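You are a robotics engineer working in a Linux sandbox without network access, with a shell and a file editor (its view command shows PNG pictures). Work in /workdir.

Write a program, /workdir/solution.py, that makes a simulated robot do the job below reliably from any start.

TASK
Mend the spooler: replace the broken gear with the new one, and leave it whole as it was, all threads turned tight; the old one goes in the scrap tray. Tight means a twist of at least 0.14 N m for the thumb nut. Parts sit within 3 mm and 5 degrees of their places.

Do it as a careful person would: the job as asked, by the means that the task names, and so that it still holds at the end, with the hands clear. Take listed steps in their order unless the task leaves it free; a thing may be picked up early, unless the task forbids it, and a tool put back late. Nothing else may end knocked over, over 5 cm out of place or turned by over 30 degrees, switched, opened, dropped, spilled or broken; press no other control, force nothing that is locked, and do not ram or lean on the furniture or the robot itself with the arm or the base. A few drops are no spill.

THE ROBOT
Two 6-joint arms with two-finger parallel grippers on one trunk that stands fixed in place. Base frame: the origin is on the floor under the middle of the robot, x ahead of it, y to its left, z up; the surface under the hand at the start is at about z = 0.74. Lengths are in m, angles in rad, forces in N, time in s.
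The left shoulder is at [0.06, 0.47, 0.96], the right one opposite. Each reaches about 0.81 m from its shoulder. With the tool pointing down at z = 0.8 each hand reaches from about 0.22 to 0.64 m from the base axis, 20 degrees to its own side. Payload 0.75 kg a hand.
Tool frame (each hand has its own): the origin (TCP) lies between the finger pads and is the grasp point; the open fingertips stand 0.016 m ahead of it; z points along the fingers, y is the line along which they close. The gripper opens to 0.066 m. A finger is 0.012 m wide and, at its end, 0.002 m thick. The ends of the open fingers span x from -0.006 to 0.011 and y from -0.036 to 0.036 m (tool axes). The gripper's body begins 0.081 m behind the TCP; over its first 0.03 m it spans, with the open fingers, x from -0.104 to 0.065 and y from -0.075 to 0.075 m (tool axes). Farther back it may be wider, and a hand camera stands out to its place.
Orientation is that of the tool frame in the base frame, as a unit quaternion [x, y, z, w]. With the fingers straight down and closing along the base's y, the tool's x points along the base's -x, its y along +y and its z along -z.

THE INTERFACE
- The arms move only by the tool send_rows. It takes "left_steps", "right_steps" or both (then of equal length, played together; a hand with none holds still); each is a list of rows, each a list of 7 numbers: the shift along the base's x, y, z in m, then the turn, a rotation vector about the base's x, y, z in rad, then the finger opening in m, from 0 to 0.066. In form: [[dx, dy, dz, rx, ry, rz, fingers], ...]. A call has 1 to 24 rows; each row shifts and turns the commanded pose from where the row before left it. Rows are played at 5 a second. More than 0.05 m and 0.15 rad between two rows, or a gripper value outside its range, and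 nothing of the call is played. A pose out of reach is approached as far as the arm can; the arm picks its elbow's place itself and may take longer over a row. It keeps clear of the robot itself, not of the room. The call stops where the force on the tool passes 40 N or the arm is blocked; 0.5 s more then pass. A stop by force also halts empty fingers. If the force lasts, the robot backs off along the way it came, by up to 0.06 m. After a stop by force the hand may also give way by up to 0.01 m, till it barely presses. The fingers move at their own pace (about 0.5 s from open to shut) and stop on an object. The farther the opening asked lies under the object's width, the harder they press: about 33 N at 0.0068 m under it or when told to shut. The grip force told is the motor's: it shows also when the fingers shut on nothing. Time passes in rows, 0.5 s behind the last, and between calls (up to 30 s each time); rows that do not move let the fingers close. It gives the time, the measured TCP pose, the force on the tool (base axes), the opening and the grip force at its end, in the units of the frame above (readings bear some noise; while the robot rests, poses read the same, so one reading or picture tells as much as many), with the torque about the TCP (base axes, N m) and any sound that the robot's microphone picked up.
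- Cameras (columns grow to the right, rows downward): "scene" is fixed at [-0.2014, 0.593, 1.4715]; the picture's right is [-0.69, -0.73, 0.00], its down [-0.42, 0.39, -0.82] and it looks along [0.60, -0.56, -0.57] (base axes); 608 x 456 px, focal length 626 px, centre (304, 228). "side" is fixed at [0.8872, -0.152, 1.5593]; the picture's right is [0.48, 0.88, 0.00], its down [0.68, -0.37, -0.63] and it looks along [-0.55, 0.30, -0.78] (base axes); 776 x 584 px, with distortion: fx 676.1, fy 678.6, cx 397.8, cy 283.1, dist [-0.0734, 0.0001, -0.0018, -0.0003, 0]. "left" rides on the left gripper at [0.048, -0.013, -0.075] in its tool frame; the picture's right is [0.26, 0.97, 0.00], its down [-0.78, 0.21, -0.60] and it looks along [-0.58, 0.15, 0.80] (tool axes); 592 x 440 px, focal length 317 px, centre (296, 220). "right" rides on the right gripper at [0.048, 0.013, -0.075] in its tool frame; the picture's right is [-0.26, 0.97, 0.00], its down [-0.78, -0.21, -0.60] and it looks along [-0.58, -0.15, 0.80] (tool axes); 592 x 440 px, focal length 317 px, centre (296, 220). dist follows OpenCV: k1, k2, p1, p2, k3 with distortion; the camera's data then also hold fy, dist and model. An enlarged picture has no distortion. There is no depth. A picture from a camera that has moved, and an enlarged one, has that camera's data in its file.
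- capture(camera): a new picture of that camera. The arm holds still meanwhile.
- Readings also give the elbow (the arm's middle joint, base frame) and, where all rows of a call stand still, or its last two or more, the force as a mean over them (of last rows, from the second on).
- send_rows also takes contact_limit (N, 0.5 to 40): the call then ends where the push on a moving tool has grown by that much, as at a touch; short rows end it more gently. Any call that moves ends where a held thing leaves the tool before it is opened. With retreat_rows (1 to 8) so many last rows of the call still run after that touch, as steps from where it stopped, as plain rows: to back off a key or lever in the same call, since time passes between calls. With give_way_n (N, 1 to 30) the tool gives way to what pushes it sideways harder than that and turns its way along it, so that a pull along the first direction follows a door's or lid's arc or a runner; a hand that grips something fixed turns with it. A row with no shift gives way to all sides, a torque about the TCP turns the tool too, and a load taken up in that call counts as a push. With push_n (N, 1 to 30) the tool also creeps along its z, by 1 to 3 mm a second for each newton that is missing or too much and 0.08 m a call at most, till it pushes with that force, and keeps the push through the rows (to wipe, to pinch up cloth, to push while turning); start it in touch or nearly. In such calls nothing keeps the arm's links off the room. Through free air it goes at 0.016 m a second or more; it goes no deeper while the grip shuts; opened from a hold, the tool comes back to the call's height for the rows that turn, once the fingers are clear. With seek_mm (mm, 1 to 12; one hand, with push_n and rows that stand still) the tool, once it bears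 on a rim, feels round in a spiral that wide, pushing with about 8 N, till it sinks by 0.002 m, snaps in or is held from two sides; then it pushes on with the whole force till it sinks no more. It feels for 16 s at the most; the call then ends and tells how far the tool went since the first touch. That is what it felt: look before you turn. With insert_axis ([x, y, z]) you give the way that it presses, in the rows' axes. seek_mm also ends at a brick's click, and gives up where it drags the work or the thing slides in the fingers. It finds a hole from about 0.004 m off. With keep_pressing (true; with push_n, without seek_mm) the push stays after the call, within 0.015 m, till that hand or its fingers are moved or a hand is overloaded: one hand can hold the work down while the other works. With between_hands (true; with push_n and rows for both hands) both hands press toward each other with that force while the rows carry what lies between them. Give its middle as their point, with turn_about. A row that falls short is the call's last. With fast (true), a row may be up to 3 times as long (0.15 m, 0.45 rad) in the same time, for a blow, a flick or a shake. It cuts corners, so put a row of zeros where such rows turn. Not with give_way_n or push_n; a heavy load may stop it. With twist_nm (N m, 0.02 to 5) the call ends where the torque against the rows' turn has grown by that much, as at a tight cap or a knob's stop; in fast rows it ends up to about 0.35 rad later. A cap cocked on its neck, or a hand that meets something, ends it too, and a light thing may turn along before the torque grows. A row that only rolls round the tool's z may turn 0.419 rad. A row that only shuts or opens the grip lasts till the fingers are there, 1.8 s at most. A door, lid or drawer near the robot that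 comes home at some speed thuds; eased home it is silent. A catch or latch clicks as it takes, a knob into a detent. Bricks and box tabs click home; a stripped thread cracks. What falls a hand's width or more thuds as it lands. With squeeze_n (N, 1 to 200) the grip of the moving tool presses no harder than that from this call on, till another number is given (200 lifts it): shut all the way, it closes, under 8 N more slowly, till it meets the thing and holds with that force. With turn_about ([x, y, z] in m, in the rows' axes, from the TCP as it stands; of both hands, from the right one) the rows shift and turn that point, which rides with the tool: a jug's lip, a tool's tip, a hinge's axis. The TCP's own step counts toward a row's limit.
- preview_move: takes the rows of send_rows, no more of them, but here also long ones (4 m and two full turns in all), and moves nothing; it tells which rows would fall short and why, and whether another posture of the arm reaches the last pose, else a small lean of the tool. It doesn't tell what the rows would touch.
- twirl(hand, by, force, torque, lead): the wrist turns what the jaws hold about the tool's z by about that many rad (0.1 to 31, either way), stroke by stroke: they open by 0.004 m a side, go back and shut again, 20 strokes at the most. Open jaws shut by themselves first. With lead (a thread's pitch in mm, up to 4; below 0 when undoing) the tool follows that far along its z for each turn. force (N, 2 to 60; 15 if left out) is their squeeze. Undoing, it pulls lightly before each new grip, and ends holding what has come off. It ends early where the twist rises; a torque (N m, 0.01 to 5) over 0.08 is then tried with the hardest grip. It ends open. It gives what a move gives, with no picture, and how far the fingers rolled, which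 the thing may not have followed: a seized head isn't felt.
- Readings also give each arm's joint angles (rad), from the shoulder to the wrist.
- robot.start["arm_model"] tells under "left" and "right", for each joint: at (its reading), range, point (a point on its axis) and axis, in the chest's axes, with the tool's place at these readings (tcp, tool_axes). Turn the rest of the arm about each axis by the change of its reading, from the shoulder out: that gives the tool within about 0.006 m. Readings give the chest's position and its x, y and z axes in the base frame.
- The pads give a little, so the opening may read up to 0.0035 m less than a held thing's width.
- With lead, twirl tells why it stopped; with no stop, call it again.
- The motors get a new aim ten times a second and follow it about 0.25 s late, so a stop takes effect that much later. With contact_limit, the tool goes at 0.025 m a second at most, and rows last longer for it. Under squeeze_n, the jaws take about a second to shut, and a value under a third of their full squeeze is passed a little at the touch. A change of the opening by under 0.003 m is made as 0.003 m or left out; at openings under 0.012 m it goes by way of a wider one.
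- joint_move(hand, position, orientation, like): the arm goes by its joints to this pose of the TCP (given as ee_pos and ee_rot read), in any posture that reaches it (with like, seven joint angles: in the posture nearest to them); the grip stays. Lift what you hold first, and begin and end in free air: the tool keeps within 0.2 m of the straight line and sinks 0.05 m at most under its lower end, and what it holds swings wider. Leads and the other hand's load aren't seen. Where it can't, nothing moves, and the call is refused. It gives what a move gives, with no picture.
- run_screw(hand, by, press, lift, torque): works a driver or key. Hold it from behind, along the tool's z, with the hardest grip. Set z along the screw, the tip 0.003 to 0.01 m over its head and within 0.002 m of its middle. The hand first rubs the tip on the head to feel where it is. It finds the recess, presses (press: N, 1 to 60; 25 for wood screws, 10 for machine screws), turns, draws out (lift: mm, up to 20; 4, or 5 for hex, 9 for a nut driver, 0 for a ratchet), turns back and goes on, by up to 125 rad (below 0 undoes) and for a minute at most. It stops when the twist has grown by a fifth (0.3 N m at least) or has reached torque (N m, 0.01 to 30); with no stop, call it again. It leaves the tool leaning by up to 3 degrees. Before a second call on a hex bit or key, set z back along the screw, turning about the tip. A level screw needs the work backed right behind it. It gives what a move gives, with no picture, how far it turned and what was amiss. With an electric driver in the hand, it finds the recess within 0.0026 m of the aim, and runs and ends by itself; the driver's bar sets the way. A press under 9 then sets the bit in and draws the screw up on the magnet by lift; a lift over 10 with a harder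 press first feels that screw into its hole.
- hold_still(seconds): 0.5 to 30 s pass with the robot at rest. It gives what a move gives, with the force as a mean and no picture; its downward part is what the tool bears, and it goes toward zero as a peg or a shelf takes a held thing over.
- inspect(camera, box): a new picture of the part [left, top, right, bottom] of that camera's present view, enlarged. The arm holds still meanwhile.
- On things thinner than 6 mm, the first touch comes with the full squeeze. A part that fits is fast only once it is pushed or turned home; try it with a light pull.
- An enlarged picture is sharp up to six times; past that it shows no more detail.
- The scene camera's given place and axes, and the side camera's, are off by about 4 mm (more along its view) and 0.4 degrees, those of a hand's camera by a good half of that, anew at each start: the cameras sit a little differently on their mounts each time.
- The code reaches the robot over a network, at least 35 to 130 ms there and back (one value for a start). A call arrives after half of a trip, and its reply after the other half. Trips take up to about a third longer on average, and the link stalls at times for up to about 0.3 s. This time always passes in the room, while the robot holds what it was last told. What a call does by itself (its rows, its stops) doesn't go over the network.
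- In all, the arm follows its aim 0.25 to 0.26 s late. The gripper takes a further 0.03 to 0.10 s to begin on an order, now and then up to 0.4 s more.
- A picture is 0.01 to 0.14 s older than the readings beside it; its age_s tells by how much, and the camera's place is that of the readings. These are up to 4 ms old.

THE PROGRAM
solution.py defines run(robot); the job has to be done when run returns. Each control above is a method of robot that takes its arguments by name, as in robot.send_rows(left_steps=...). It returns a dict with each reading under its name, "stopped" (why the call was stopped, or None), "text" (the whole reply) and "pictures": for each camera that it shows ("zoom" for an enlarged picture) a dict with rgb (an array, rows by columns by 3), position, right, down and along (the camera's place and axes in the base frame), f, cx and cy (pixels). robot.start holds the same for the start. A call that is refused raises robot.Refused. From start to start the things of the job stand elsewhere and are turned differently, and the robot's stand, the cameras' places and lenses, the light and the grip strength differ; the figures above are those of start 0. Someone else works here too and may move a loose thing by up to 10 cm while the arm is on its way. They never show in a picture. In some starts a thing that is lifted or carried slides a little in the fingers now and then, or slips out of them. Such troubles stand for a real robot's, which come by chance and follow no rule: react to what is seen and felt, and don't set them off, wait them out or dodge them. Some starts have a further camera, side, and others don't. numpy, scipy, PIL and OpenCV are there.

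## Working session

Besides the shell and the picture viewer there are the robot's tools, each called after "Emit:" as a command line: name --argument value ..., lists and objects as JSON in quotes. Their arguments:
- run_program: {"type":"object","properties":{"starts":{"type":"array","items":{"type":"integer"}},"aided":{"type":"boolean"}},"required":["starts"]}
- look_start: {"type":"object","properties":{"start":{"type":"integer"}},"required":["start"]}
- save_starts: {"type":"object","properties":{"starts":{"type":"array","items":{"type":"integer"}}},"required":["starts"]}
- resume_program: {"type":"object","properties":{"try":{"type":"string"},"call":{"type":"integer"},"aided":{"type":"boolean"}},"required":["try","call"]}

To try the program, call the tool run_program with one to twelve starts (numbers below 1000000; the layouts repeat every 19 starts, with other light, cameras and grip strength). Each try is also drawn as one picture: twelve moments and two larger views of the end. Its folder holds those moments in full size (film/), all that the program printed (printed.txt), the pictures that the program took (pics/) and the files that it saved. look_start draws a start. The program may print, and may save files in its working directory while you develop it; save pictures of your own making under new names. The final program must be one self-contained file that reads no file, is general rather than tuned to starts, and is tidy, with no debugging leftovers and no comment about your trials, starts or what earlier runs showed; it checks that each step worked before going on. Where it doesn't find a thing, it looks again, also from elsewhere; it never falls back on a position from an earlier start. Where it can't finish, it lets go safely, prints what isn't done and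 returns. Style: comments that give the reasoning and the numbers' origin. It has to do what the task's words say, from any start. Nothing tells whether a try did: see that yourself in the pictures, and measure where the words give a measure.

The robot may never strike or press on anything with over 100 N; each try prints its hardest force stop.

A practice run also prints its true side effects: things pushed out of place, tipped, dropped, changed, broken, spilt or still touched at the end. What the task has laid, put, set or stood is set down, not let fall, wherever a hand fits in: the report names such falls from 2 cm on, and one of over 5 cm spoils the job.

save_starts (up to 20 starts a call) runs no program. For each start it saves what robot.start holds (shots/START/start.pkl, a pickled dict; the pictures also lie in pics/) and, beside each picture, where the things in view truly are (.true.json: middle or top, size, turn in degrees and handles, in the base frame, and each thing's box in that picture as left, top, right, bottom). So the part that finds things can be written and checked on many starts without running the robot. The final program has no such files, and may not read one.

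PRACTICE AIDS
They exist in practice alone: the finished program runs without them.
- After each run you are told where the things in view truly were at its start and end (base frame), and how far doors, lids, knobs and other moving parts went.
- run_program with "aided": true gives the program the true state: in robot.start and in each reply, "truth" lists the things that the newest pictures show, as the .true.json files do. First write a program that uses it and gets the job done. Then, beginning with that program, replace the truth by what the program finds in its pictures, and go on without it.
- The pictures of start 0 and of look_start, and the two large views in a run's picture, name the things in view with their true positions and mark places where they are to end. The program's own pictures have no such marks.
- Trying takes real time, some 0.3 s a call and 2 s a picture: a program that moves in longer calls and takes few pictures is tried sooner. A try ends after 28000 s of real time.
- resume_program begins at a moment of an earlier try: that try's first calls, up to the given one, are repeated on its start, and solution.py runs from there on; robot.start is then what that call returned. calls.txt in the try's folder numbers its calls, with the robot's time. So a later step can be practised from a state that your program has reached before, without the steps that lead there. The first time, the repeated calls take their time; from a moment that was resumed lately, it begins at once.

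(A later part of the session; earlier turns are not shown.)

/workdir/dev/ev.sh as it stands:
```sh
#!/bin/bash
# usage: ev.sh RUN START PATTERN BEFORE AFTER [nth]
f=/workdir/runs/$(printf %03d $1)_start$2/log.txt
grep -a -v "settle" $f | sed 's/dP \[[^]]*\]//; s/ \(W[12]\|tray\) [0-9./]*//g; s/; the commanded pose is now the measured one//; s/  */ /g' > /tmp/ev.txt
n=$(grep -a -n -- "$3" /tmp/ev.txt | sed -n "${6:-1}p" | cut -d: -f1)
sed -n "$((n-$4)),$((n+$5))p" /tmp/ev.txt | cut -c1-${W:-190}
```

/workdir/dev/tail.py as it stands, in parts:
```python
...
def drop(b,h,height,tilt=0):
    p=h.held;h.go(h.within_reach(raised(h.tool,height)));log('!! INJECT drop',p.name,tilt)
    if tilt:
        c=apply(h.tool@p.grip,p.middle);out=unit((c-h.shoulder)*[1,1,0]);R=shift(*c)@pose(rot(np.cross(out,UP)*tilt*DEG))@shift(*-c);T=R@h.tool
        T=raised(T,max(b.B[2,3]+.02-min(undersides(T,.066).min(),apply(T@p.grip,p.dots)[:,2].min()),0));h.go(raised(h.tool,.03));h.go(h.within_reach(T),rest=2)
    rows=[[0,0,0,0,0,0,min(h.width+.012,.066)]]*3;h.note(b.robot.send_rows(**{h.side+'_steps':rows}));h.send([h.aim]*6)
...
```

Emit:
run_program --starts '[0,1,2,3,5,6,10,12,13,15,16,17]' --aided true

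```text
start 0: the program ran to its end; ended at 1247 s after 1044 calls; force stops 0; side effects: none; picture: runs/052_start0/film.png
truly, at the start (base frame, m): crank gear middle [0.42, 0.122, 0.773], turned -90.0 degrees; spindle gear middle [0.42, 0.026, 0.773], turned -90.0 degrees; new gear middle [0.271, 0.041, 0.746], turned -126.0 degrees; gear cover middle [0.42, 0.082, 0.773], turned -90.0 degrees; thumb nut middle [0.42, 0.064, 0.782], turned -90.0 degrees; spooler crank middle [0.42, 0.145, 0.805], turned -90.0 degrees; winding cone middle [0.42, 0.026, 0.826], turned -90.0 degrees; broken gear middle [0.42, 0.064, 0.762], turned -82.0 degrees; scrap tray top [0.524, 0.312, 0.744], turned -99.0 degrees; scrap tray middle [0.524, 0.312, 0.755], turned -99.0 degrees; leaflet middle [0.599, -0.033, 0.873], turned -81.0 degrees
truly, at the end (base frame, m): crank gear middle [0.42, 0.122, 0.773], turned -90.0 degrees; spindle gear middle [0.42, 0.026, 0.773], turned -90.0 degrees; new gear middle [0.42, 0.064, 0.762], turned -131.0 degrees; gear cover middle [0.42, 0.082, 0.773], turned -90.0 degrees; thumb nut middle [0.42, 0.064, 0.782], turned -143.0 degrees; spooler crank middle [0.42, 0.145, 0.805], turned -90.0 degrees; winding cone middle [0.42, 0.026, 0.826], turned 22.0 degrees; broken gear middle [0.525, 0.311, 0.75], turned -1.0 degrees; scrap tray top [0.524, 0.312, 0.744], turned -99.0 degrees; scrap tray middle [0.524, 0.312, 0.755], turned -99.0 degrees
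Trying again: the cone slipped out
Trying again: the left arm stopped: out of reach
Trying again: the fingers did not come to rest at the thumb nut
Trying again: the left arm stopped: stopped in row 14 (left hand): the held thing left the tool; the commanded pose is now the measured one
Trying again: the thumb nut is not where it was
Trying again: the left arm stopped: stopped in row 1 (left hand): the held thing left the tool; the commanded pose is now the measured one
Trying again: the cone is not where it was
DONE
calls 1044 sim 1247 real 1076 cpu 157

start 1: the program ran to its end; ended at 1463 s after 1235 calls; force stops 0; side effects: none; picture: runs/052_start1/film.png
truly, at the start (base frame, m): crank gear middle [0.47, 0.122, 0.773], turned -90.0 degrees; spindle gear middle [0.47, 0.026, 0.773], turned -90.0 degrees; new gear middle [0.314, -0.072, 0.746], turned -19.0 degrees; gear cover middle [0.47, 0.082, 0.773], turned -90.0 degrees; thumb nut middle [0.47, 0.064, 0.782], turned -90.0 degrees; spooler crank middle [0.47, 0.145, 0.805], turned -90.0 degrees; winding cone middle [0.47, 0.026, 0.826], turned -90.0 degrees; broken gear middle [0.47, 0.064, 0.762], turned -82.0 degrees; scrap tray top [0.338, 0.305, 0.744], turned -51.0 degrees; scrap tray middle [0.338, 0.305, 0.755], turned -51.0 degrees; leaflet middle [0.64, 0.083, 0.873], turned -84.0 degrees
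truly, at the end (base frame, m): crank gear middle [0.47, 0.122, 0.773], turned -88.0 degrees; spindle gear middle [0.47, 0.026, 0.773], turned -90.0 degrees; new gear middle [0.47, 0.064, 0.762], turned -49.0 degrees; gear cover middle [0.47, 0.082, 0.773], turned -90.0 degrees; thumb nut middle [0.47, 0.064, 0.782], turned 147.0 degrees; spooler crank middle [0.47, 0.145, 0.805], turned -89.0 degrees; winding cone middle [0.47, 0.026, 0.826], turned -90.0 degrees; broken gear middle [0.339, 0.304, 0.75], turned 53.0 degrees; scrap tray top [0.338, 0.305, 0.744], turned -51.0 degrees; scrap tray middle [0.338, 0.305, 0.755], turned -51.0 degrees
Trying again: the left arm stopped: out of reach
Trying again: the left arm stopped: out of reach
Trying again: the thumb nut slipped out
Trying again: the thumb nut is not where it was
Trying again: the thumb nut is not where it was
DONE
calls 1235 sim 1463 real 1234 cpu 140

start 2: the program ran to its end; ended at 1368 s after 1133 calls; force stops 0; side effects: none; picture: runs/052_start2/film.png
truly, at the start (base frame, m): crank gear middle [0.42, 0.022, 0.773], turned -90.0 degrees; spindle gear middle [0.42, -0.074, 0.773], turned -90.0 degrees; new gear middle [0.339, 0.035, 0.746], turned 98.0 degrees; gear cover middle [0.42, -0.018, 0.773], turned -90.0 degrees; thumb nut middle [0.42, -0.036, 0.782], turned -90.0 degrees; spooler crank middle [0.42, 0.045, 0.805], turned -90.0 degrees; winding cone middle [0.42, -0.074, 0.826], turned -90.0 degrees; broken gear middle [0.42, -0.036, 0.762], turned -82.0 degrees; scrap tray top [0.282, 0.221, 0.744], turned -103.0 degrees; scrap tray middle [0.282, 0.221, 0.755], turned -103.0 degrees; leaflet middle [0.633, 0.076, 0.873], turned -86.0 degrees
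truly, at the end (base frame, m): crank gear middle [0.42, 0.022, 0.773], turned -90.0 degrees; spindle gear middle [0.42, -0.074, 0.773], turned -89.0 degrees; new gear middle [0.42, -0.036, 0.762], turned 164.0 degrees; gear cover middle [0.42, -0.018, 0.773], turned -90.0 degrees; thumb nut middle [0.42, -0.036, 0.782], turned 154.0 degrees; spooler crank middle [0.42, 0.045, 0.805], turned -90.0 degrees; winding cone middle [0.42, -0.074, 0.826], turned -11.0 degrees; broken gear middle [0.282, 0.22, 0.75], turned 175.0 degrees; scrap tray top [0.282, 0.221, 0.744], turned -103.0 degrees; scrap tray middle [0.282, 0.221, 0.755], turned -103.0 degrees
Trying again: the cone slipped out
Trying again: the crank slipped out
Trying again: the thumb nut slipped out
Trying again: the thumb nut is not where it was
DONE
calls 1133 sim 1368 real 1140 cpu 161

start 3: the program ran to its end; ended at 1266 s after 1080 calls; force stops 0; side effects: none; picture: runs/052_start3/film.png
truly, at the start (base frame, m): crank gear middle [0.52, -0.028, 0.773], turned -90.0 degrees; spindle gear middle [0.52, -0.124, 0.773], turned -90.0 degrees; new gear middle [0.393, -0.105, 0.746], turned 82.0 degrees; gear cover middle [0.52, -0.068, 0.773], turned -90.0 degrees; thumb nut middle [0.52, -0.086, 0.782], turned -90.0 degrees; spooler crank middle [0.52, -0.005, 0.805], turned -90.0 degrees; winding cone middle [0.52, -0.124, 0.826], turned -90.0 degrees; broken gear middle [0.52, -0.086, 0.762], turned -82.0 degrees; scrap tray top [0.398, 0.185, 0.744], turned -80.0 degrees; scrap tray middle [0.398, 0.185, 0.755], turned -80.0 degrees
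truly, at the end (base frame, m): crank gear middle [0.52, -0.028, 0.773], turned -89.0 degrees; spindle gear middle [0.52, -0.124, 0.773], turned -90.0 degrees; new gear middle [0.52, -0.086, 0.762], turned 82.0 degrees; gear cover middle [0.52, -0.068, 0.773], turned -90.0 degrees; thumb nut middle [0.52, -0.086, 0.782], turned -36.0 degrees; spooler crank middle [0.52, -0.005, 0.805], turned -89.0 degrees; winding cone middle [0.52, -0.124, 0.826], turned -90.0 degrees; broken gear middle [0.399, 0.184, 0.75], turned -26.0 degrees; scrap tray top [0.398, 0.185, 0.744], turned -80.0 degrees; scrap tray middle [0.398, 0.185, 0.755], turned -80.0 degrees
Trying again: the fingers did not come to rest at the cone
Trying again: the right arm stopped: out of reach
Trying again: the right arm stopped: out of reach
Trying again: the thumb nut slipped out
Trying again: the broken gear is not where it was
Trying again: the cover is not where it was
Trying again: the fingers did not come to rest at the thumb nut
Trying again: the right arm stopped: stopped in row 4 (right hand): the torque grew by the amount asked; the commanded pose is now the measured one
Trying again: the right arm stopped: stopped in row 1 (right hand): the held thing left the tool; the commanded pose is now the measured one
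DONE
calls 1080 sim 1266 real 1054 cpu 109

start 5: the program ran to its end; ended at 1142 s after 1005 calls; force stops 0; side effects: none; picture: runs/052_start5/film.png
truly, at the start (base frame, m): crank gear middle [0.42, 0.072, 0.773], turned -90.0 degrees; spindle gear middle [0.42, -0.024, 0.773], turned -90.0 degrees; new gear middle [0.347, -0.024, 0.746], turned -100.0 degrees; gear cover middle [0.42, 0.032, 0.773], turned -90.0 degrees; thumb nut middle [0.42, 0.014, 0.782], turned -90.0 degrees; spooler crank middle [0.42, 0.095, 0.805], turned -90.0 degrees; winding cone middle [0.42, -0.024, 0.826], turned -90.0 degrees; broken gear middle [0.42, 0.014, 0.762], turned -82.0 degrees; scrap tray top [0.339, 0.252, 0.744], turned -91.0 degrees; scrap tray middle [0.339, 0.252, 0.755], turned -91.0 degrees; leaflet middle [0.608, 0.134, 0.873], turned -91.0 degrees
truly, at the end (base frame, m): crank gear middle [0.42, 0.072, 0.773], turned -89.0 degrees; spindle gear middle [0.42, -0.024, 0.773], turned -90.0 degrees; new gear middle [0.42, 0.014, 0.762], turned 180.0 degrees; gear cover middle [0.421, 0.032, 0.773], turned -90.0 degrees; thumb nut middle [0.42, 0.014, 0.782], turned 144.0 degrees; spooler crank middle [0.42, 0.095, 0.805], turned -89.0 degrees; winding cone middle [0.42, -0.024, 0.826], turned -90.0 degrees; broken gear middle [0.343, 0.248, 0.75], turned -129.0 degrees; scrap tray top [0.345, 0.246, 0.744], turned -92.0 degrees; scrap tray middle [0.345, 0.246, 0.755], turned -92.0 degrees
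Trying again: the right arm stopped: out of reach
Trying again: the left arm stopped: out of reach
Trying again: the thumb nut slipped out
Trying again: the thumb nut is not where it was
Trying again: the thumb nut is not where it was
Trying again: the fingers did not come to rest at the thumb nut
Trying again: the fingers did not come to rest at the thumb nut
DONE
calls 1005 sim 1142 real 990 cpu 106

start 6: the program ran to its end; ended at 1434 s after 1255 calls; force stops 0; side effects: none; picture: runs/052_start6/film.png
truly, at the start (base frame, m): crank gear middle [0.37, 0.122, 0.773], turned -90.0 degrees; spindle gear middle [0.37, 0.026, 0.773], turned -90.0 degrees; new gear middle [0.277, -0.091, 0.746], turned 0.0 degrees; gear cover middle [0.37, 0.082, 0.773], turned -90.0 degrees; thumb nut middle [0.37, 0.064, 0.782], turned -90.0 degrees; spooler crank middle [0.37, 0.145, 0.805], turned -90.0 degrees; winding cone middle [0.37, 0.026, 0.826], turned -90.0 degrees; broken gear middle [0.37, 0.064, 0.762], turned -82.0 degrees; scrap tray top [0.331, 0.347, 0.744], turned -97.0 degrees; leaflet middle [0.527, 0.128, 0.873], turned -89.0 degrees; scrap tray middle [0.331, 0.347, 0.755], turned -97.0 degrees
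truly, at the end (base frame, m): crank gear middle [0.37, 0.122, 0.773], turned -90.0 degrees; spindle gear middle [0.37, 0.026, 0.773], turned -88.0 degrees; new gear middle [0.37, 0.064, 0.762], turned -16.0 degrees; gear cover middle [0.37, 0.082, 0.773], turned -90.0 degrees; thumb nut middle [0.37, 0.064, 0.782], turned 52.0 degrees; spooler crank middle [0.37, 0.145, 0.805], turned -90.0 degrees; winding cone middle [0.37, 0.026, 0.826], turned -90.0 degrees; broken gear middle [0.331, 0.346, 0.75], turned 2.0 degrees; scrap tray top [0.331, 0.347, 0.744], turned -97.0 degrees; scrap tray middle [0.331, 0.347, 0.755], turned -97.0 degrees
Trying again: the left arm stopped: out of reach
Trying again: the left arm stopped: out of reach
Trying again: the left arm stopped: out of reach
Trying again: the thumb nut is not where it was
DONE
calls 1255 sim 1434 real 1161 cpu 139

start 10: the program ran to its end; ended at 875 s after 709 calls; force stops 0; side effects: none; picture: runs/052_start10/film.png
truly, at the start (base frame, m): crank gear middle [0.47, 0.022, 0.773], turned -90.0 degrees; spindle gear middle [0.47, -0.074, 0.773], turned -90.0 degrees; new gear middle [0.359, -0.131, 0.746], turned -136.0 degrees; gear cover middle [0.47, -0.018, 0.773], turned -90.0 degrees; thumb nut middle [0.47, -0.036, 0.782], turned -90.0 degrees; spooler crank middle [0.47, 0.045, 0.805], turned -90.0 degrees; winding cone middle [0.47, -0.074, 0.826], turned -90.0 degrees; broken gear middle [0.47, -0.036, 0.762], turned -82.0 degrees; scrap tray top [0.467, 0.183, 0.744], turned -118.0 degrees; scrap tray middle [0.467, 0.183, 0.755], turned -118.0 degrees; leaflet middle [0.668, -0.026, 0.873], turned -90.0 degrees
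truly, at the end (base frame, m): crank gear middle [0.47, 0.022, 0.773], turned -90.0 degrees; spindle gear middle [0.47, -0.074, 0.773], turned -90.0 degrees; new gear middle [0.47, -0.036, 0.762], turned -131.0 degrees; gear cover middle [0.47, -0.018, 0.773], turned -90.0 degrees; thumb nut middle [0.544, 0.001, 0.746], turned -160.0 degrees; spooler crank middle [0.315, -0.001, 0.762], turned -92.0 degrees; winding cone middle [0.43, -0.287, 0.788], turned -90.0 degrees; broken gear middle [0.469, 0.181, 0.75], turned -19.0 degrees; scrap tray top [0.467, 0.183, 0.744], turned -118.0 degrees; scrap tray middle [0.467, 0.183, 0.755], turned -118.0 degrees
Trying again: the right arm stopped: out of reach
Trying again: the right arm stopped: out of reach
Trying again: the fingers did not come to rest at the thumb nut
Trying again: the fingers did not come to rest at the thumb nut
Trying again: the thumb nut slipped out
Trying again: the fingers missed the thumb nut
FAILED Unfinished('no grip reaches the thumb nut')
calls 709 sim 875 real 734 cpu 86

start 12: the program ran to its end; ended at 1345 s after 1234 calls; force stops 0; side effects: none; picture: runs/052_start12/film.png
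truly, at the start (base frame, m): crank gear middle [0.37, -0.028, 0.773], turned -90.0 degrees; spindle gear middle [0.37, -0.124, 0.773], turned -90.0 degrees; new gear middle [0.22, -0.327, 0.746], turned 75.0 degrees; gear cover middle [0.37, -0.068, 0.773], turned -90.0 degrees; thumb nut middle [0.37, -0.086, 0.782], turned -90.0 degrees; spooler crank middle [0.37, -0.005, 0.805], turned -90.0 degrees; winding cone middle [0.37, -0.124, 0.826], turned -90.0 degrees; broken gear middle [0.37, -0.086, 0.762], turned -82.0 degrees; scrap tray top [0.389, 0.226, 0.744], turned -74.0 degrees; scrap tray middle [0.389, 0.226, 0.755], turned -74.0 degrees; leaflet middle [0.554, -0.12, 0.873], turned -92.0 degrees
truly, at the end (base frame, m): crank gear middle [0.37, -0.028, 0.773], turned -90.0 degrees; spindle gear middle [0.37, -0.124, 0.773], turned -91.0 degrees; new gear middle [0.37, -0.086, 0.762], turned -33.0 degrees; gear cover middle [0.37, -0.068, 0.773], turned -90.0 degrees; thumb nut middle [0.37, -0.086, 0.782], turned 130.0 degrees; spooler crank middle [0.37, -0.005, 0.805], turned -90.0 degrees; winding cone middle [0.37, -0.124, 0.826], turned -90.0 degrees; broken gear middle [0.389, 0.231, 0.75], turned -156.0 degrees; scrap tray top [0.387, 0.232, 0.744], turned -74.0 degrees; scrap tray middle [0.387, 0.232, 0.755], turned -74.0 degrees
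Trying again: the right arm stopped: out of reach
Trying again: the right arm stopped: out of reach
Trying again: the thumb nut slipped out
Trying again: the fingers did not come to rest at the broken gear
DONE
calls 1234 sim 1345 real 1166 cpu 148

start 13: the program ran to its end; ended at 1540 s after 1383 calls; force stops 0; side effects: none; picture: runs/052_start13/film.png
truly, at the start (base frame, m): crank gear middle [0.47, 0.122, 0.773], turned -90.0 degrees; spindle gear middle [0.47, 0.026, 0.773], turned -90.0 degrees; new gear middle [0.552, 0.023, 0.746], turned 58.0 degrees; gear cover middle [0.47, 0.082, 0.773], turned -90.0 degrees; thumb nut middle [0.47, 0.064, 0.782], turned -90.0 degrees; spooler crank middle [0.47, 0.145, 0.805], turned -90.0 degrees; winding cone middle [0.47, 0.026, 0.826], turned -90.0 degrees; broken gear middle [0.47, 0.064, 0.762], turned -82.0 degrees; scrap tray top [0.374, 0.324, 0.744], turned -65.0 degrees; scrap tray middle [0.374, 0.324, 0.755], turned -65.0 degrees
truly, at the end (base frame, m): crank gear middle [0.47, 0.122, 0.773], turned -89.0 degrees; spindle gear middle [0.47, 0.026, 0.773], turned -90.0 degrees; new gear middle [0.47, 0.064, 0.762], turned -17.0 degrees; gear cover middle [0.47, 0.082, 0.773], turned -90.0 degrees; thumb nut middle [0.47, 0.064, 0.782], turned -31.0 degrees; spooler crank middle [0.47, 0.145, 0.805], turned -90.0 degrees; winding cone middle [0.47, 0.026, 0.826], turned -91.0 degrees; broken gear middle [0.378, 0.323, 0.75], turned 33.0 degrees; scrap tray top [0.374, 0.324, 0.744], turned -65.0 degrees; scrap tray middle [0.374, 0.324, 0.755], turned -65.0 degrees
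Trying again: the left arm stopped: out of reach
Trying again: the left arm stopped: out of reach
Trying again: the thumb nut slipped out
Trying again: the fingers did not come to rest at the thumb nut
Trying again: the thumb nut is not where it was
DONE
calls 1383 sim 1540 real 1299 cpu 149

start 15: the program ran to its end; ended at 1212 s after 1220 calls; force stops 0; side effects: none; picture: runs/052_start15/film.png
truly, at the start (base frame, m): crank gear middle [0.47, 0.172, 0.773], turned -90.0 degrees; spindle gear middle [0.47, 0.076, 0.773], turned -90.0 degrees; new gear middle [0.304, -0.025, 0.746], turned -24.0 degrees; gear cover middle [0.47, 0.132, 0.773], turned -90.0 degrees; thumb nut middle [0.47, 0.114, 0.782], turned -90.0 degrees; spooler crank middle [0.47, 0.195, 0.805], turned -90.0 degrees; winding cone middle [0.47, 0.076, 0.826], turned -90.0 degrees; broken gear middle [0.47, 0.114, 0.762], turned -82.0 degrees; scrap tray top [0.417, 0.425, 0.744], turned -102.0 degrees; scrap tray middle [0.417, 0.425, 0.755], turned -102.0 degrees; leaflet middle [0.671, 0.249, 0.873], turned -93.0 degrees
truly, at the end (base frame, m): crank gear middle [0.47, 0.172, 0.773], turned -89.0 degrees; spindle gear middle [0.47, 0.076, 0.773], turned -90.0 degrees; new gear middle [0.47, 0.114, 0.762], turned -82.0 degrees; gear cover middle [0.47, 0.132, 0.773], turned -90.0 degrees; thumb nut middle [0.47, 0.115, 0.782], turned -128.0 degrees; spooler crank middle [0.323, 0.122, 0.762], turned -92.0 degrees; winding cone middle [0.325, 0.27, 0.788], turned -90.0 degrees; broken gear middle [0.418, 0.424, 0.75], turned -64.0 degrees; scrap tray top [0.417, 0.425, 0.744], turned -102.0 degrees; scrap tray middle [0.417, 0.425, 0.755], turned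 -102.0 degrees
Trying again: the left arm stopped: out of reach
Trying again: the left arm stopped: out of reach
Trying again: the thumb nut slipped out
Trying again: the thumb nut does not screw home
FAILED Unfinished('no grip reaches the thumb nut')
calls 1220 sim 1212 real 1046 cpu 89

start 16: the program ran to its end; ended at 1000 s after 884 calls; force stops 0; side effects: none; picture: runs/052_start16/film.png
truly, at the start (base frame, m): crank gear middle [0.37, 0.072, 0.773], turned -90.0 degrees; spindle gear middle [0.37, -0.024, 0.773], turned -90.0 degrees; new gear middle [0.393, 0.178, 0.746], turned 102.0 degrees; gear cover middle [0.37, 0.032, 0.773], turned -90.0 degrees; thumb nut middle [0.37, 0.014, 0.782], turned -90.0 degrees; spooler crank middle [0.37, 0.095, 0.805], turned -90.0 degrees; winding cone middle [0.37, -0.024, 0.826], turned -90.0 degrees; broken gear middle [0.37, 0.014, 0.762], turned -82.0 degrees; scrap tray top [0.232, 0.193, 0.744], turned -109.0 degrees; scrap tray middle [0.232, 0.193, 0.755], turned -109.0 degrees; leaflet middle [0.603, 0.028, 0.873], turned -87.0 degrees
truly, at the end (base frame, m): crank gear middle [0.37, 0.072, 0.773], turned -90.0 degrees; spindle gear middle [0.37, -0.024, 0.773], turned -88.0 degrees; new gear middle [0.37, 0.014, 0.762], turned 115.0 degrees; gear cover middle [0.37, 0.032, 0.773], turned -90.0 degrees; thumb nut middle [0.37, 0.014, 0.782], turned -44.0 degrees; spooler crank middle [0.37, 0.095, 0.805], turned -91.0 degrees; winding cone middle [0.37, -0.024, 0.826], turned -90.0 degrees; broken gear middle [0.231, 0.195, 0.75], turned -161.0 degrees; scrap tray top [0.231, 0.198, 0.744], turned -109.0 degrees; scrap tray middle [0.231, 0.198, 0.755], turned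 -109.0 degrees
Trying again: the right arm stopped: out of reach
Trying again: the left arm stopped: out of reach
Trying again: the left arm stopped: out of reach
Trying again: the left arm stopped: stopped in row 9 (left hand): the held thing left the tool; the commanded pose is now the measured one
DONE
calls 884 sim 1000 real 879 cpu 85

start 17: the program ran to its end; ended at 1089 s after 900 calls; force stops 0; side effects: none; picture: runs/052_start17/film.png
truly, at the start (base frame, m): crank gear middle [0.37, 0.172, 0.773], turned -90.0 degrees; spindle gear middle [0.37, 0.076, 0.773], turned -90.0 degrees; new gear middle [0.305, 0.01, 0.746], turned -148.0 degrees; gear cover middle [0.37, 0.132, 0.773], turned -90.0 degrees; thumb nut middle [0.37, 0.114, 0.782], turned -90.0 degrees; spooler crank middle [0.37, 0.195, 0.805], turned -90.0 degrees; winding cone middle [0.37, 0.076, 0.826], turned -90.0 degrees; broken gear middle [0.37, 0.114, 0.762], turned -82.0 degrees; scrap tray top [0.304, 0.416, 0.744], turned -93.0 degrees; scrap tray middle [0.304, 0.416, 0.755], turned -93.0 degrees; leaflet middle [0.56, 0.179, 0.873], turned -102.0 degrees
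truly, at the end (base frame, m): crank gear middle [0.37, 0.172, 0.773], turned -90.0 degrees; spindle gear middle [0.37, 0.076, 0.773], turned -91.0 degrees; new gear middle [0.37, 0.114, 0.762], turned -131.0 degrees; gear cover middle [0.37, 0.132, 0.773], turned -90.0 degrees; thumb nut middle [0.37, 0.114, 0.782], turned -61.0 degrees; spooler crank middle [0.37, 0.195, 0.805], turned -90.0 degrees; winding cone middle [0.37, 0.076, 0.826], turned -90.0 degrees; broken gear middle [0.306, 0.416, 0.75], turned 5.0 degrees; scrap tray top [0.305, 0.415, 0.744], turned -93.0 degrees; scrap tray middle [0.305, 0.415, 0.755], turned -93.0 degrees
Trying again: the left arm stopped: out of reach
Trying again: the left arm stopped: out of reach
Trying again: the left arm stopped: stopped in row 1 (left hand): the held thing left the tool; the commanded pose is now the measured one
Trying again: the crank is not where it was
DONE
calls 900 sim 1089 real 926 cpu 114
```

```bash
cd /workdir && for d in 0 1 2 3 5 6 10 12 13 15 16 17; do echo "--- $d: $(grep -a '!! found\|INJECT\|!! short' runs/052_start$d/log.txt | sed 's/!! //; s/INJECT drop/DROP/; s/short.*/SHORT/; s/found \([a-z]*\) .*tilt \([0-9]*\)., \(True\|False\)).* t\([0-9.]*\) .*/\1:\2(\4)\3/' | tr '\n' ' ' | cut -c1-420)"; done
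```

```text
--- 0: [101] DROP cone 60 [142] DROP crank 60 [144] SHORT [353] nut:90(90)True [573] tray:0(0)True [588] nut:0(0)True [853] crank:18(19)True [955] cone:102(101)True 
--- 1: [98] DROP cone 60 [100] SHORT [137] DROP crank 60 [139] SHORT [309] DROP thumb nut 60 [333] nut:180(180)True [539] nut:180(180)True [670] nut:0(0)True [883] nut:0(0)True 
--- 2: [95] DROP cone 60 [140] DROP crank 60 [163] crank:90(90)True [331] DROP thumb nut 60 [353] nut:90(90)True [608] nut:0(0)True [664] nut:0(0)True 
--- 3: [122] DROP cone 60 [124] SHORT [165] DROP crank 60 [167] SHORT [349] DROP thumb nut 60 [370] nut:0(0)True [472] old:0(0)True [603] cover:0(0)True 
--- 5: [101] DROP cone 60 [103] SHORT [144] DROP crank 60 [146] SHORT [326] DROP thumb nut 60 [348] nut:90(90)True [572] nut:0(0)True [594] nut:0(0)True 
--- 6: [106] DROP cone 60 [108] SHORT [150] DROP crank 60 [152] SHORT [326] DROP thumb nut 60 [328] SHORT [407] cone:0(0)True [581] cone:0(0)True [794] nut:0(0)True [843] nut:0(0)True [866] nut:0(0)True 
--- 10: [93] DROP cone 60 [95] SHORT [135] DROP crank 60 [137] SHORT [389] DROP thumb nut 60 [410] nut:0(180)True [707] nut:0(180)True 
--- 12: [94] DROP cone 60 [96] SHORT [139] DROP crank 60 [141] SHORT [319] DROP thumb nut 60 [342] nut:0(0)True [914] nut:0(0)True 
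--- 13: [95] DROP cone 60 [97] SHORT [143] DROP crank 60 [145] SHORT [314] DROP thumb nut 60 [329] found nut False [0.406, 0.198, 0.75] y136.0 t90 3s [361] nut:90(90)True [619] nut:0(0)True [830] nut:0(0)True [1040] nut:0(0)True 
--- 15: [95] DROP cone 60 [97] SHORT [135] DROP crank 60 [137] SHORT [313] DROP thumb nut 60 [333] nut:0(180)True 
--- 16: [94] DROP cone 60 [96] SHORT [147] DROP crank 60 [149] SHORT [324] DROP thumb nut 60 [326] SHORT [509] cover:0(0)True 
--- 17: [105] DROP cone 60 [107] SHORT [150] DROP crank 60 [152] SHORT [345] nut:0(0)True [803] crank:18(19)True 
```

```bash
cd /workdir && dev/ev.sh 52 15 "does not screw home" 42 6
```

```text
[1160] roll 0.20 twist -0.01 lag 0.021 w 19.4 drift [0.2 0.3 0. ] F [-3.7 3.2 1.8]
[1161] roll 0.20 twist 0.01 lag 0.024 w 19.4 drift [0.3 0.2 0. ] F [-0.2 1.5 2.3]
[1162] roll 0.20 twist 0.00 lag 0.019 w 19.4 drift [0.3 0.3 0. ] F [-0.5 1.7 3. ]
[1163] roll 0.20 twist -0.02 lag 0.018 w 19.4 drift [-0.3 -0.4 0. ] F [-2.1 1.6 2.5]
[1164] roll 0.20 twist -0.04 lag 0.023 w 19.4 drift [-0.3 -0.4 -0. ] F [-2. 2. 2.1]
[1165] roll 0.20 twist -0.02 lag 0.022 w 19.4 drift [0. 0. 0.] F [-1.4 1.8 2.6]
[1166] roll 0.20 twist -0.02 lag 0.025 w 19.4 drift [ 0.1 0.1 -0. ] F [-1.6 0.5 2.2]
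[1167] roll 0.20 twist -0.04 lag 0.022 w 19.4 drift [0.2 0.2 0. ] F [-0.5 1.1 2. ]
[1168] roll 0.20 twist -0.01 lag 0.025 w 19.4 drift [0.1 0. 0.1] F [-0.5 0.3 0.7]
[1169] roll 0.20 twist 0.01 lag 0.019 w 19.4 drift [ 0.1 -0.2 -0. ] F [0.5 0.7 1.6]
[1170] roll 0.20 twist 0.02 lag 0.025 w 19.4 drift [ 0.1 -0.3 -0.1] F [ 0.1 -0.3 0.9]
[1180] roll -5.34 twist -0.01 lag 0.013 w 36.4 drift [-0.2 0.2 -0.9] F [-1.7 -0.2 -0.5]
[1182] look l nut OK 0.4s plate 0.65/388 new 0.31/244 cover 0.66/194 nut 0.39/230 crank 0.81/37 cone 0.52/62 | d [-0. 0.4 1.3 -0.1 -0.2 -0.1]
[1183] advance left 0.2 xy [-0.8 -0.2] z/F 3.0/-0 0.2/5
[1186] grip w 19.4 force 33.3 {}
[1187] roll 0.20 twist -0.03 lag 0.027 w 19.4 drift [0.1 0. 0.1] F [-1.4 0.2 -0.3]
[1188] roll 0.20 twist 0.01 lag 0.019 w 19.4 drift [-0. -0.1 0. ] F [-0.2 0.6 -0.5]
[1189] roll 0.20 twist -0.03 lag 0.030 w 19.4 drift [ 0. -0.1 0. ] F [0.3 0.9 0. ]
[1190] roll 0.20 twist 0.03 lag 0.023 w 19.4 drift [-0.1 -0.1 0.1] F [-0.6 0.2 0.3]
[1191] roll 0.20 twist -0.03 lag 0.029 w 19.4 drift [-0.1 -0.2 0. ] F [ 1.6 -1.2 0.6]
[1192] roll 0.20 twist -0.01 lag 0.030 w 19.4 drift [-0.4 -0.1 -0. ] F [ 1.5 -1.4 0.1]
[1193] roll 0.20 twist 0.01 lag 0.026 w 19.4 drift [-0.3 -0.3 -0.1] F [-2.6 3.1 1. ]
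[1194] roll 0.20 twist -0.01 lag 0.032 w 19.4 drift [ 0. 0.2 -0. ] F [-1.9 1.3 0.7]
[1195] roll 0.20 twist -0.03 lag 0.035 w 19.4 drift [-0.2 0.1 0. ] F [-2.8 2. 0.3]
[1196] roll 0.20 twist -0.05 lag 0.028 w 19.4 drift [ 0.1 0.2 -0.1] F [-1.7 1.9 1.6]
[1197] roll 0.20 twist -0.04 lag 0.030 w 19.4 drift [-0. 0.2 0.1] F [-1.4 2.2 1.5]
[1198] roll 0.20 twist -0.07 lag 0.030 w 19.4 drift [ 0.3 0.3 -0. ] F [-1.7 1.7 2. ]
[1199] roll 0.20 twist -0.03 lag 0.021 w 19.4 drift [-0.1 0.1 -0. ] F [-3.1 1.7 0.3]
[1200] roll 0.20 twist -0.05 lag 0.028 w 19.4 drift [0.1 0.2 0. ] F [-2. 0.4 -0.2]
[1201] roll 0.20 twist 0.01 lag 0.021 w 19.4 drift [-0.1 -0. 0. ] F [-3.1 2.4 0.9]
[1202] roll 0.20 twist -0.06 lag 0.025 w 19.4 drift [0.4 0.2 0.3] F [-2.7 2.5 0.1]
[1203] roll 0.20 twist -0.03 lag 0.021 w 19.4 drift [ 0. -0. 0.] F [-0.9 0.1 0.4]
[1204] roll 0.20 twist 0.01 lag 0.019 w 19.4 drift [0.1 0.1 0. ] F [ 0.5 0.8 -0.1]
[1205] roll 0.20 twist -0.05 lag 0.018 w 19.4 drift [-0.1 -0.1 0. ] F [-1.5 -0.2 -0.3]
[1206] roll 0.20 twist -0.03 lag 0.019 w 19.4 drift [0.1 0.1 0. ] F [-0.5 0.7 0.5]
[1207] roll 0.20 twist 0.05 lag 0.018 w 19.4 drift [ 0.1 0. -0. ] F [-0.7 0.2 -0.3]
[1208] roll 0.20 twist 0.01 lag 0.019 w 19.4 drift [0.2 0.2 0.2] F [-0.7 0.7 -0.9]
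[1209] roll 0.20 twist 0.02 lag 0.020 w 19.4 drift [ 0. -0. 0.] F [-1.1 0.4 0.8]
[1210] roll 0.20 twist -0.01 lag 0.021 w 19.4 drift [ 0.1 -0.1 0. ] F [-1.1 0.4 1.1]
[1211] roll 0.20 twist -0.01 lag 0.017 w 19.4 drift [0.1 0.1 0.1] F [-0.9 0. -0.4]
[1212] roll 0.20 twist 0.02 lag 0.017 w 19.4 drift [ 0. -0.1 0. ] F [-0.9 0.5 -0.4]
[1213] roll 0.20 twist -0.00 lag 0.027 w 19.4 drift [0.2 0.1 0. ] F [-0.8 0.6 -0.7]
[1213] !! PRINT Trying again: the thumb nut does not screw home
[1213] !! RECOVER
[1217] plan nut NONE 0.0s
[1217] plan nut NONE 0.1s
[1217] plan nut NONE 0.0s
[1217] plan nut NONE 0.0s
[1217] plan nut NONE 0.0s
```

```bash
cd /workdir && grep -a "judged\|found" runs/052_start15/log.txt | tail -3 | cut -c1-260; grep -a "judged\|found" runs/052_start10/log.txt | tail -6 | cut -c1-260;  grep -a "judged nut\|found nut" runs/052_start1/log.txt | cut -c1-260; grep -a "look . nut" runs/052_start15/log.txt | sed 's/dP \[[^]]*\]//' | awk -F'[][]' '$2>333' | head -24 | cut -c1-190; cat dev/v.py
```

```text
[333] judged nut 22 132 0.71 [409  58 746] tilt 0 L | 97 0.64 [409  58 746] tilt 180 L | 86 0.65 [409  58 745] tilt 175 F TRUE [0.408, 0.055, 0.746] y120.0 t180
[333] judged nut 23 122 0.65 [409  58 746] tilt 0 L | 122 0.65 [409  58 746] tilt 0 L | 118 0.65 [409  58 746] tilt 180 L TRUE [0.408, 0.055, 0.746] y120.0 t180
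[333] !! found nut ('[409  58 746] tilt 0', True) [0.408, 0.055, 0.746] y120.0 t180 8s
[410] judged nut 21 109 0.68 [ 617 -321  745] tilt 0 L | 89 0.65 [ 617 -321  745] tilt 180 L | 38 0.49 [ 614 -321  748] tilt 44 L TRUE [0.607, -0.323, 0.746] y-123.0 t180
[410] judged nut 11 127 0.67 [ 616 -322  745] tilt 0 L | 127 0.67 [ 616 -322  745] tilt 0 L | 125 0.69 [ 616 -321  745] tilt 180 L TRUE [0.607, -0.323, 0.746] y-123.0 t180
[410] !! found nut ('[ 616 -322  745] tilt 0', True) [0.607, -0.323, 0.746] y-123.0 t180 6s
[707] judged nut 22 95 0.62 [551   3 745] tilt 0 L | 84 0.62 [551   3 745] tilt 180 L | 44 0.49 [549   3 745] tilt 102 F TRUE [0.544, 0.001, 0.746] y-160.0 t180
[707] judged nut 23 68 0.72 [551   2 745] tilt 0 L | 67 0.71 [551   2 745] tilt 0 L | 66 0.72 [552   3 745] tilt 180 L TRUE [0.544, 0.001, 0.746] y-160.0 t180
[707] !! found nut ('[551   2 745] tilt 0', True) [0.544, 0.001, 0.746] y-160.0 t180 7s
[333] judged nut 22 137 0.66 [377 437 744] tilt 0 L | 108 0.62 [377 437 744] tilt 180 L | 82 0.59 [376 437 747] tilt 44 L TRUE [0.377, 0.437, 0.746] y-71.0 t180
[333] judged nut 23 120 0.68 [377 437 744] tilt 180 L | 116 0.64 [376 437 744] tilt 0 L | 115 0.64 [376 437 744] tilt 0 L TRUE [0.377, 0.437, 0.746] y-71.0 t180
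[333] !! found nut ('[377 437 744] tilt 180', True) [0.377, 0.437, 0.746] y-71.0 t180 7s
[539] judged nut 22 94 0.67 [281 433 743] tilt 0 L | 81 0.64 [281 433 743] tilt 180 L | 49 0.55 [282 433 746] tilt 44 L TRUE [0.281, 0.432, 0.746] y-71.0 t180
[539] judged nut 23 127 0.70 [280 433 743] tilt 180 L | 119 0.66 [280 433 743] tilt 0 L | 118 0.65 [280 433 743] tilt 0 L TRUE [0.281, 0.432, 0.746] y-71.0 t180
[539] !! found nut ('[280 433 743] tilt 180', True) [0.281, 0.432, 0.746] y-71.0 t180 7s
[670] judged nut 22 145 0.73 [407 435 743] tilt 0 L | 82 0.57 [407 435 743] tilt 180 L | 64 0.56 [406 436 746] tilt 44 L TRUE [0.407, 0.435, 0.746] y67.0 t0
[670] judged nut 23 130 0.69 [406 435 743] tilt 0 L | 129 0.69 [406 435 743] tilt 0 L | 70 0.50 [407 436 743] tilt 180 L TRUE [0.407, 0.435, 0.746] y67.0 t0
[670] !! found nut ('[406 435 743] tilt 0', True) [0.407, 0.435, 0.746] y67.0 t0 6s
[883] judged nut 22 145 0.74 [388 433 743] tilt 0 L | 83 0.58 [388 433 743] tilt 180 L | 57 0.53 [387 433 747] tilt 44 L TRUE [0.388, 0.432, 0.746] y68.0 t0
[883] judged nut 23 134 0.70 [388 433 743] tilt 0 L | 133 0.70 [388 433 743] tilt 0 L | 76 0.52 [388 433 743] tilt 180 L TRUE [0.388, 0.432, 0.746] y68.0 t0
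[883] !! found nut ('[388 433 743] tilt 0', True) [0.388, 0.432, 0.746] y68.0 t0 6s
[593] look l nut OK 0.3s  plate 0.71/381 new 0.42/65 cover 0.52/42 nut 0.64/89 W1 0.54/57 W2 0.47/190 | d [ 2.2  1.  -0.   0.   0.   5.8]
[596] look l nut OK 0.2s  plate 0.49/262 new 0.32/32 cover 0.55/75 nut 0.41/219 W2 0.41/208 | d [-0.4 -0.2 -0.1 -0.  -0.  -8.6]
[618] look l nut OK 1.3s  plate 0.73/399 cover 0.53/57 W2 0.43/186 nut 0.39/219 | d [-0.9  0.   2.   0.3  4.2 -0.2] inhand [ 0.1  0.  13.1]
[623] look l nut OK 1.9s  plate 0.63/512 tray 0.38/23 new 0.41/307 cover 0.69/218 crank 0.79/72 cone 0.73/49 W1 0.70/203 W2 0.37/220 nut 0.45/256 | d [-0.8  0.2  0.5 -0.  -4.4 -0.3] inhand [
[629] look l nut OK 2.1s  plate 0.65/434 new 0.34/232 cover 0.65/213 crank 0.78/64 cone 0.72/35 W1 0.72/222 W2 0.34/215 nut 0.43/257 | d [-0.1  0.1 -0.  -0.2 -0.2 -0.3] inhand [-0.1  0.1 13.
[652] look l nut OK 0.4s  plate 0.69/430 tray 0.28/37 new 0.38/306 cover 0.68/201 nut 0.43/245 crank 0.81/75 cone 0.59/78 W1 0.62/290 W2 0.40/256 | d [ 0.2 -0.2 -6.3  0.2  0.1 -0.1]
[696] look l nut OK 0.3s  plate 0.65/393 tray 0.36/33 new 0.32/255 cover 0.65/187 nut 0.39/224 crank 0.81/51 cone 0.52/64 W1 0.58/319 W2 0.36/273 | d [-0.4  0.2  1.4 -0.1 -0.3 -0. ]
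[738] look l nut OK 0.4s  plate 0.64/400 tray 0.31/34 new 0.33/275 cover 0.68/213 nut 0.39/225 crank 0.78/48 cone 0.48/56 W1 0.58/326 W2 0.36/272 | d [-0.5  0.   0.7  0.  -0.3  0. ]
[781] look l nut OK 0.4s  plate 0.64/393 tray 0.33/32 new 0.35/287 cover 0.66/200 nut 0.42/241 crank 0.80/57 cone 0.58/69 W1 0.57/328 W2 0.36/271 | d [-0.1 -0.2  0.2  0.3 -0.1 -0. ]
[829] look l nut OK 0.3s  plate 0.63/390 tray 0.34/33 new 0.32/268 cover 0.65/206 nut 0.40/230 crank 0.81/50 cone 0.52/61 W1 0.57/337 W2 0.35/270 | d [-0.1  0.3  1.5 -0.1 -0.1  0.1]
[871] look l nut OK 0.3s  plate 0.64/385 tray 0.33/30 new 0.36/297 cover 0.66/189 nut 0.42/240 crank 0.79/55 cone 0.58/71 W1 0.56/303 W2 0.36/270 | d [-0.   0.1  0.5  0.1 -0.1 -0.1]
[915] look l nut OK 0.4s  plate 0.63/381 tray 0.32/33 new 0.34/284 cover 0.66/209 nut 0.39/224 crank 0.81/57 cone 0.50/60 W1 0.54/312 W2 0.34/261 | d [-0.4  0.2  1.3 -0.  -0.3 -0. ]
[960] look l nut OK 0.3s  plate 0.64/393 tray 0.28/29 new 0.34/279 cover 0.64/193 nut 0.39/230 crank 0.78/50 cone 0.59/74 W1 0.60/320 W2 0.34/259 | d [-0.2 -0.1  0.4  0.2 -0.2  0.1]
[1005] look l nut OK 0.3s  plate 0.63/377 tray 0.33/30 new 0.31/246 cover 0.65/197 nut 0.39/224 crank 0.82/50 cone 0.58/70 W1 0.55/311 W2 0.36/277 | d [ 0.   0.3  1.2 -0.1 -0.1 -0. ]
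[1049] look l nut OK 0.3s  plate 0.64/390 tray 0.30/28 new 0.31/258 cover 0.65/190 nut 0.37/216 crank 0.78/51 cone 0.55/68 W1 0.57/312 W2 0.35/260 | d [-0.3  0.3  0.9 -0.2 -0.2  0. ]
[1092] look l nut OK 0.4s  plate 0.63/391 tray 0.28/30 new 0.34/287 cover 0.65/193 nut 0.39/228 crank 0.79/56 cone 0.44/53 W1 0.57/306 W2 0.33/246 | d [-0.3 -0.   0.6  0.1 -0.2  0.1]
[1136] look l nut OK 0.3s  plate 0.66/407 tray 0.30/32 new 0.36/301 cover 0.65/190 nut 0.38/222 crank 0.80/57 cone 0.59/75 W1 0.58/309 W2 0.36/262 | d [-0.1 -0.1  0.6  0.2 -0.1  0.1]
[1182] look l nut OK 0.4s  plate 0.65/388 tray 0.36/32 new 0.31/244 cover 0.66/194 nut 0.39/230 crank 0.81/37 cone 0.52/62 W1 0.57/316 W2 0.35/268 | d [-0.   0.4  1.3 -0.1 -0.2 -0.1]
import sys,cv2,glob
from plot import grid
ims=[]
for a in sys.argv[1:]:
    r,s,n=a.split(':');ims+= [cv2.imread(f) for f in sorted(glob.glob('/workdir/runs/%03d_start%s/f%s*.jpg'%(int(r),s,n.zfill(4+2*('_' in n)))))]
grid(ims,3 if len(ims)>4 else 2,'/tmp/v.png');print(len(ims))
```

```bash
cd /workdir && dev/py dev/v.py 52:15:596 52:15:623_1 52:15:652_1 52:15:1182_1 52:1:88_1 52:2:18[0-9]_1; ls runs/052_start15/f0596* runs/052_start2/f02[0-3]*_1.jpg
```

```text
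5
runs/052_start15/f0596_0.jpg
runs/052_start15/f0596_1.jpg
runs/052_start2/f0208_1.jpg
runs/052_start2/f0225_1.jpg
```

```bash
cd /workdir && dev/py dev/v.py 52:15:596 52:15:623_1 52:15:652_1 52:15:1182_1 52:2:225_1
```

```text
6
```

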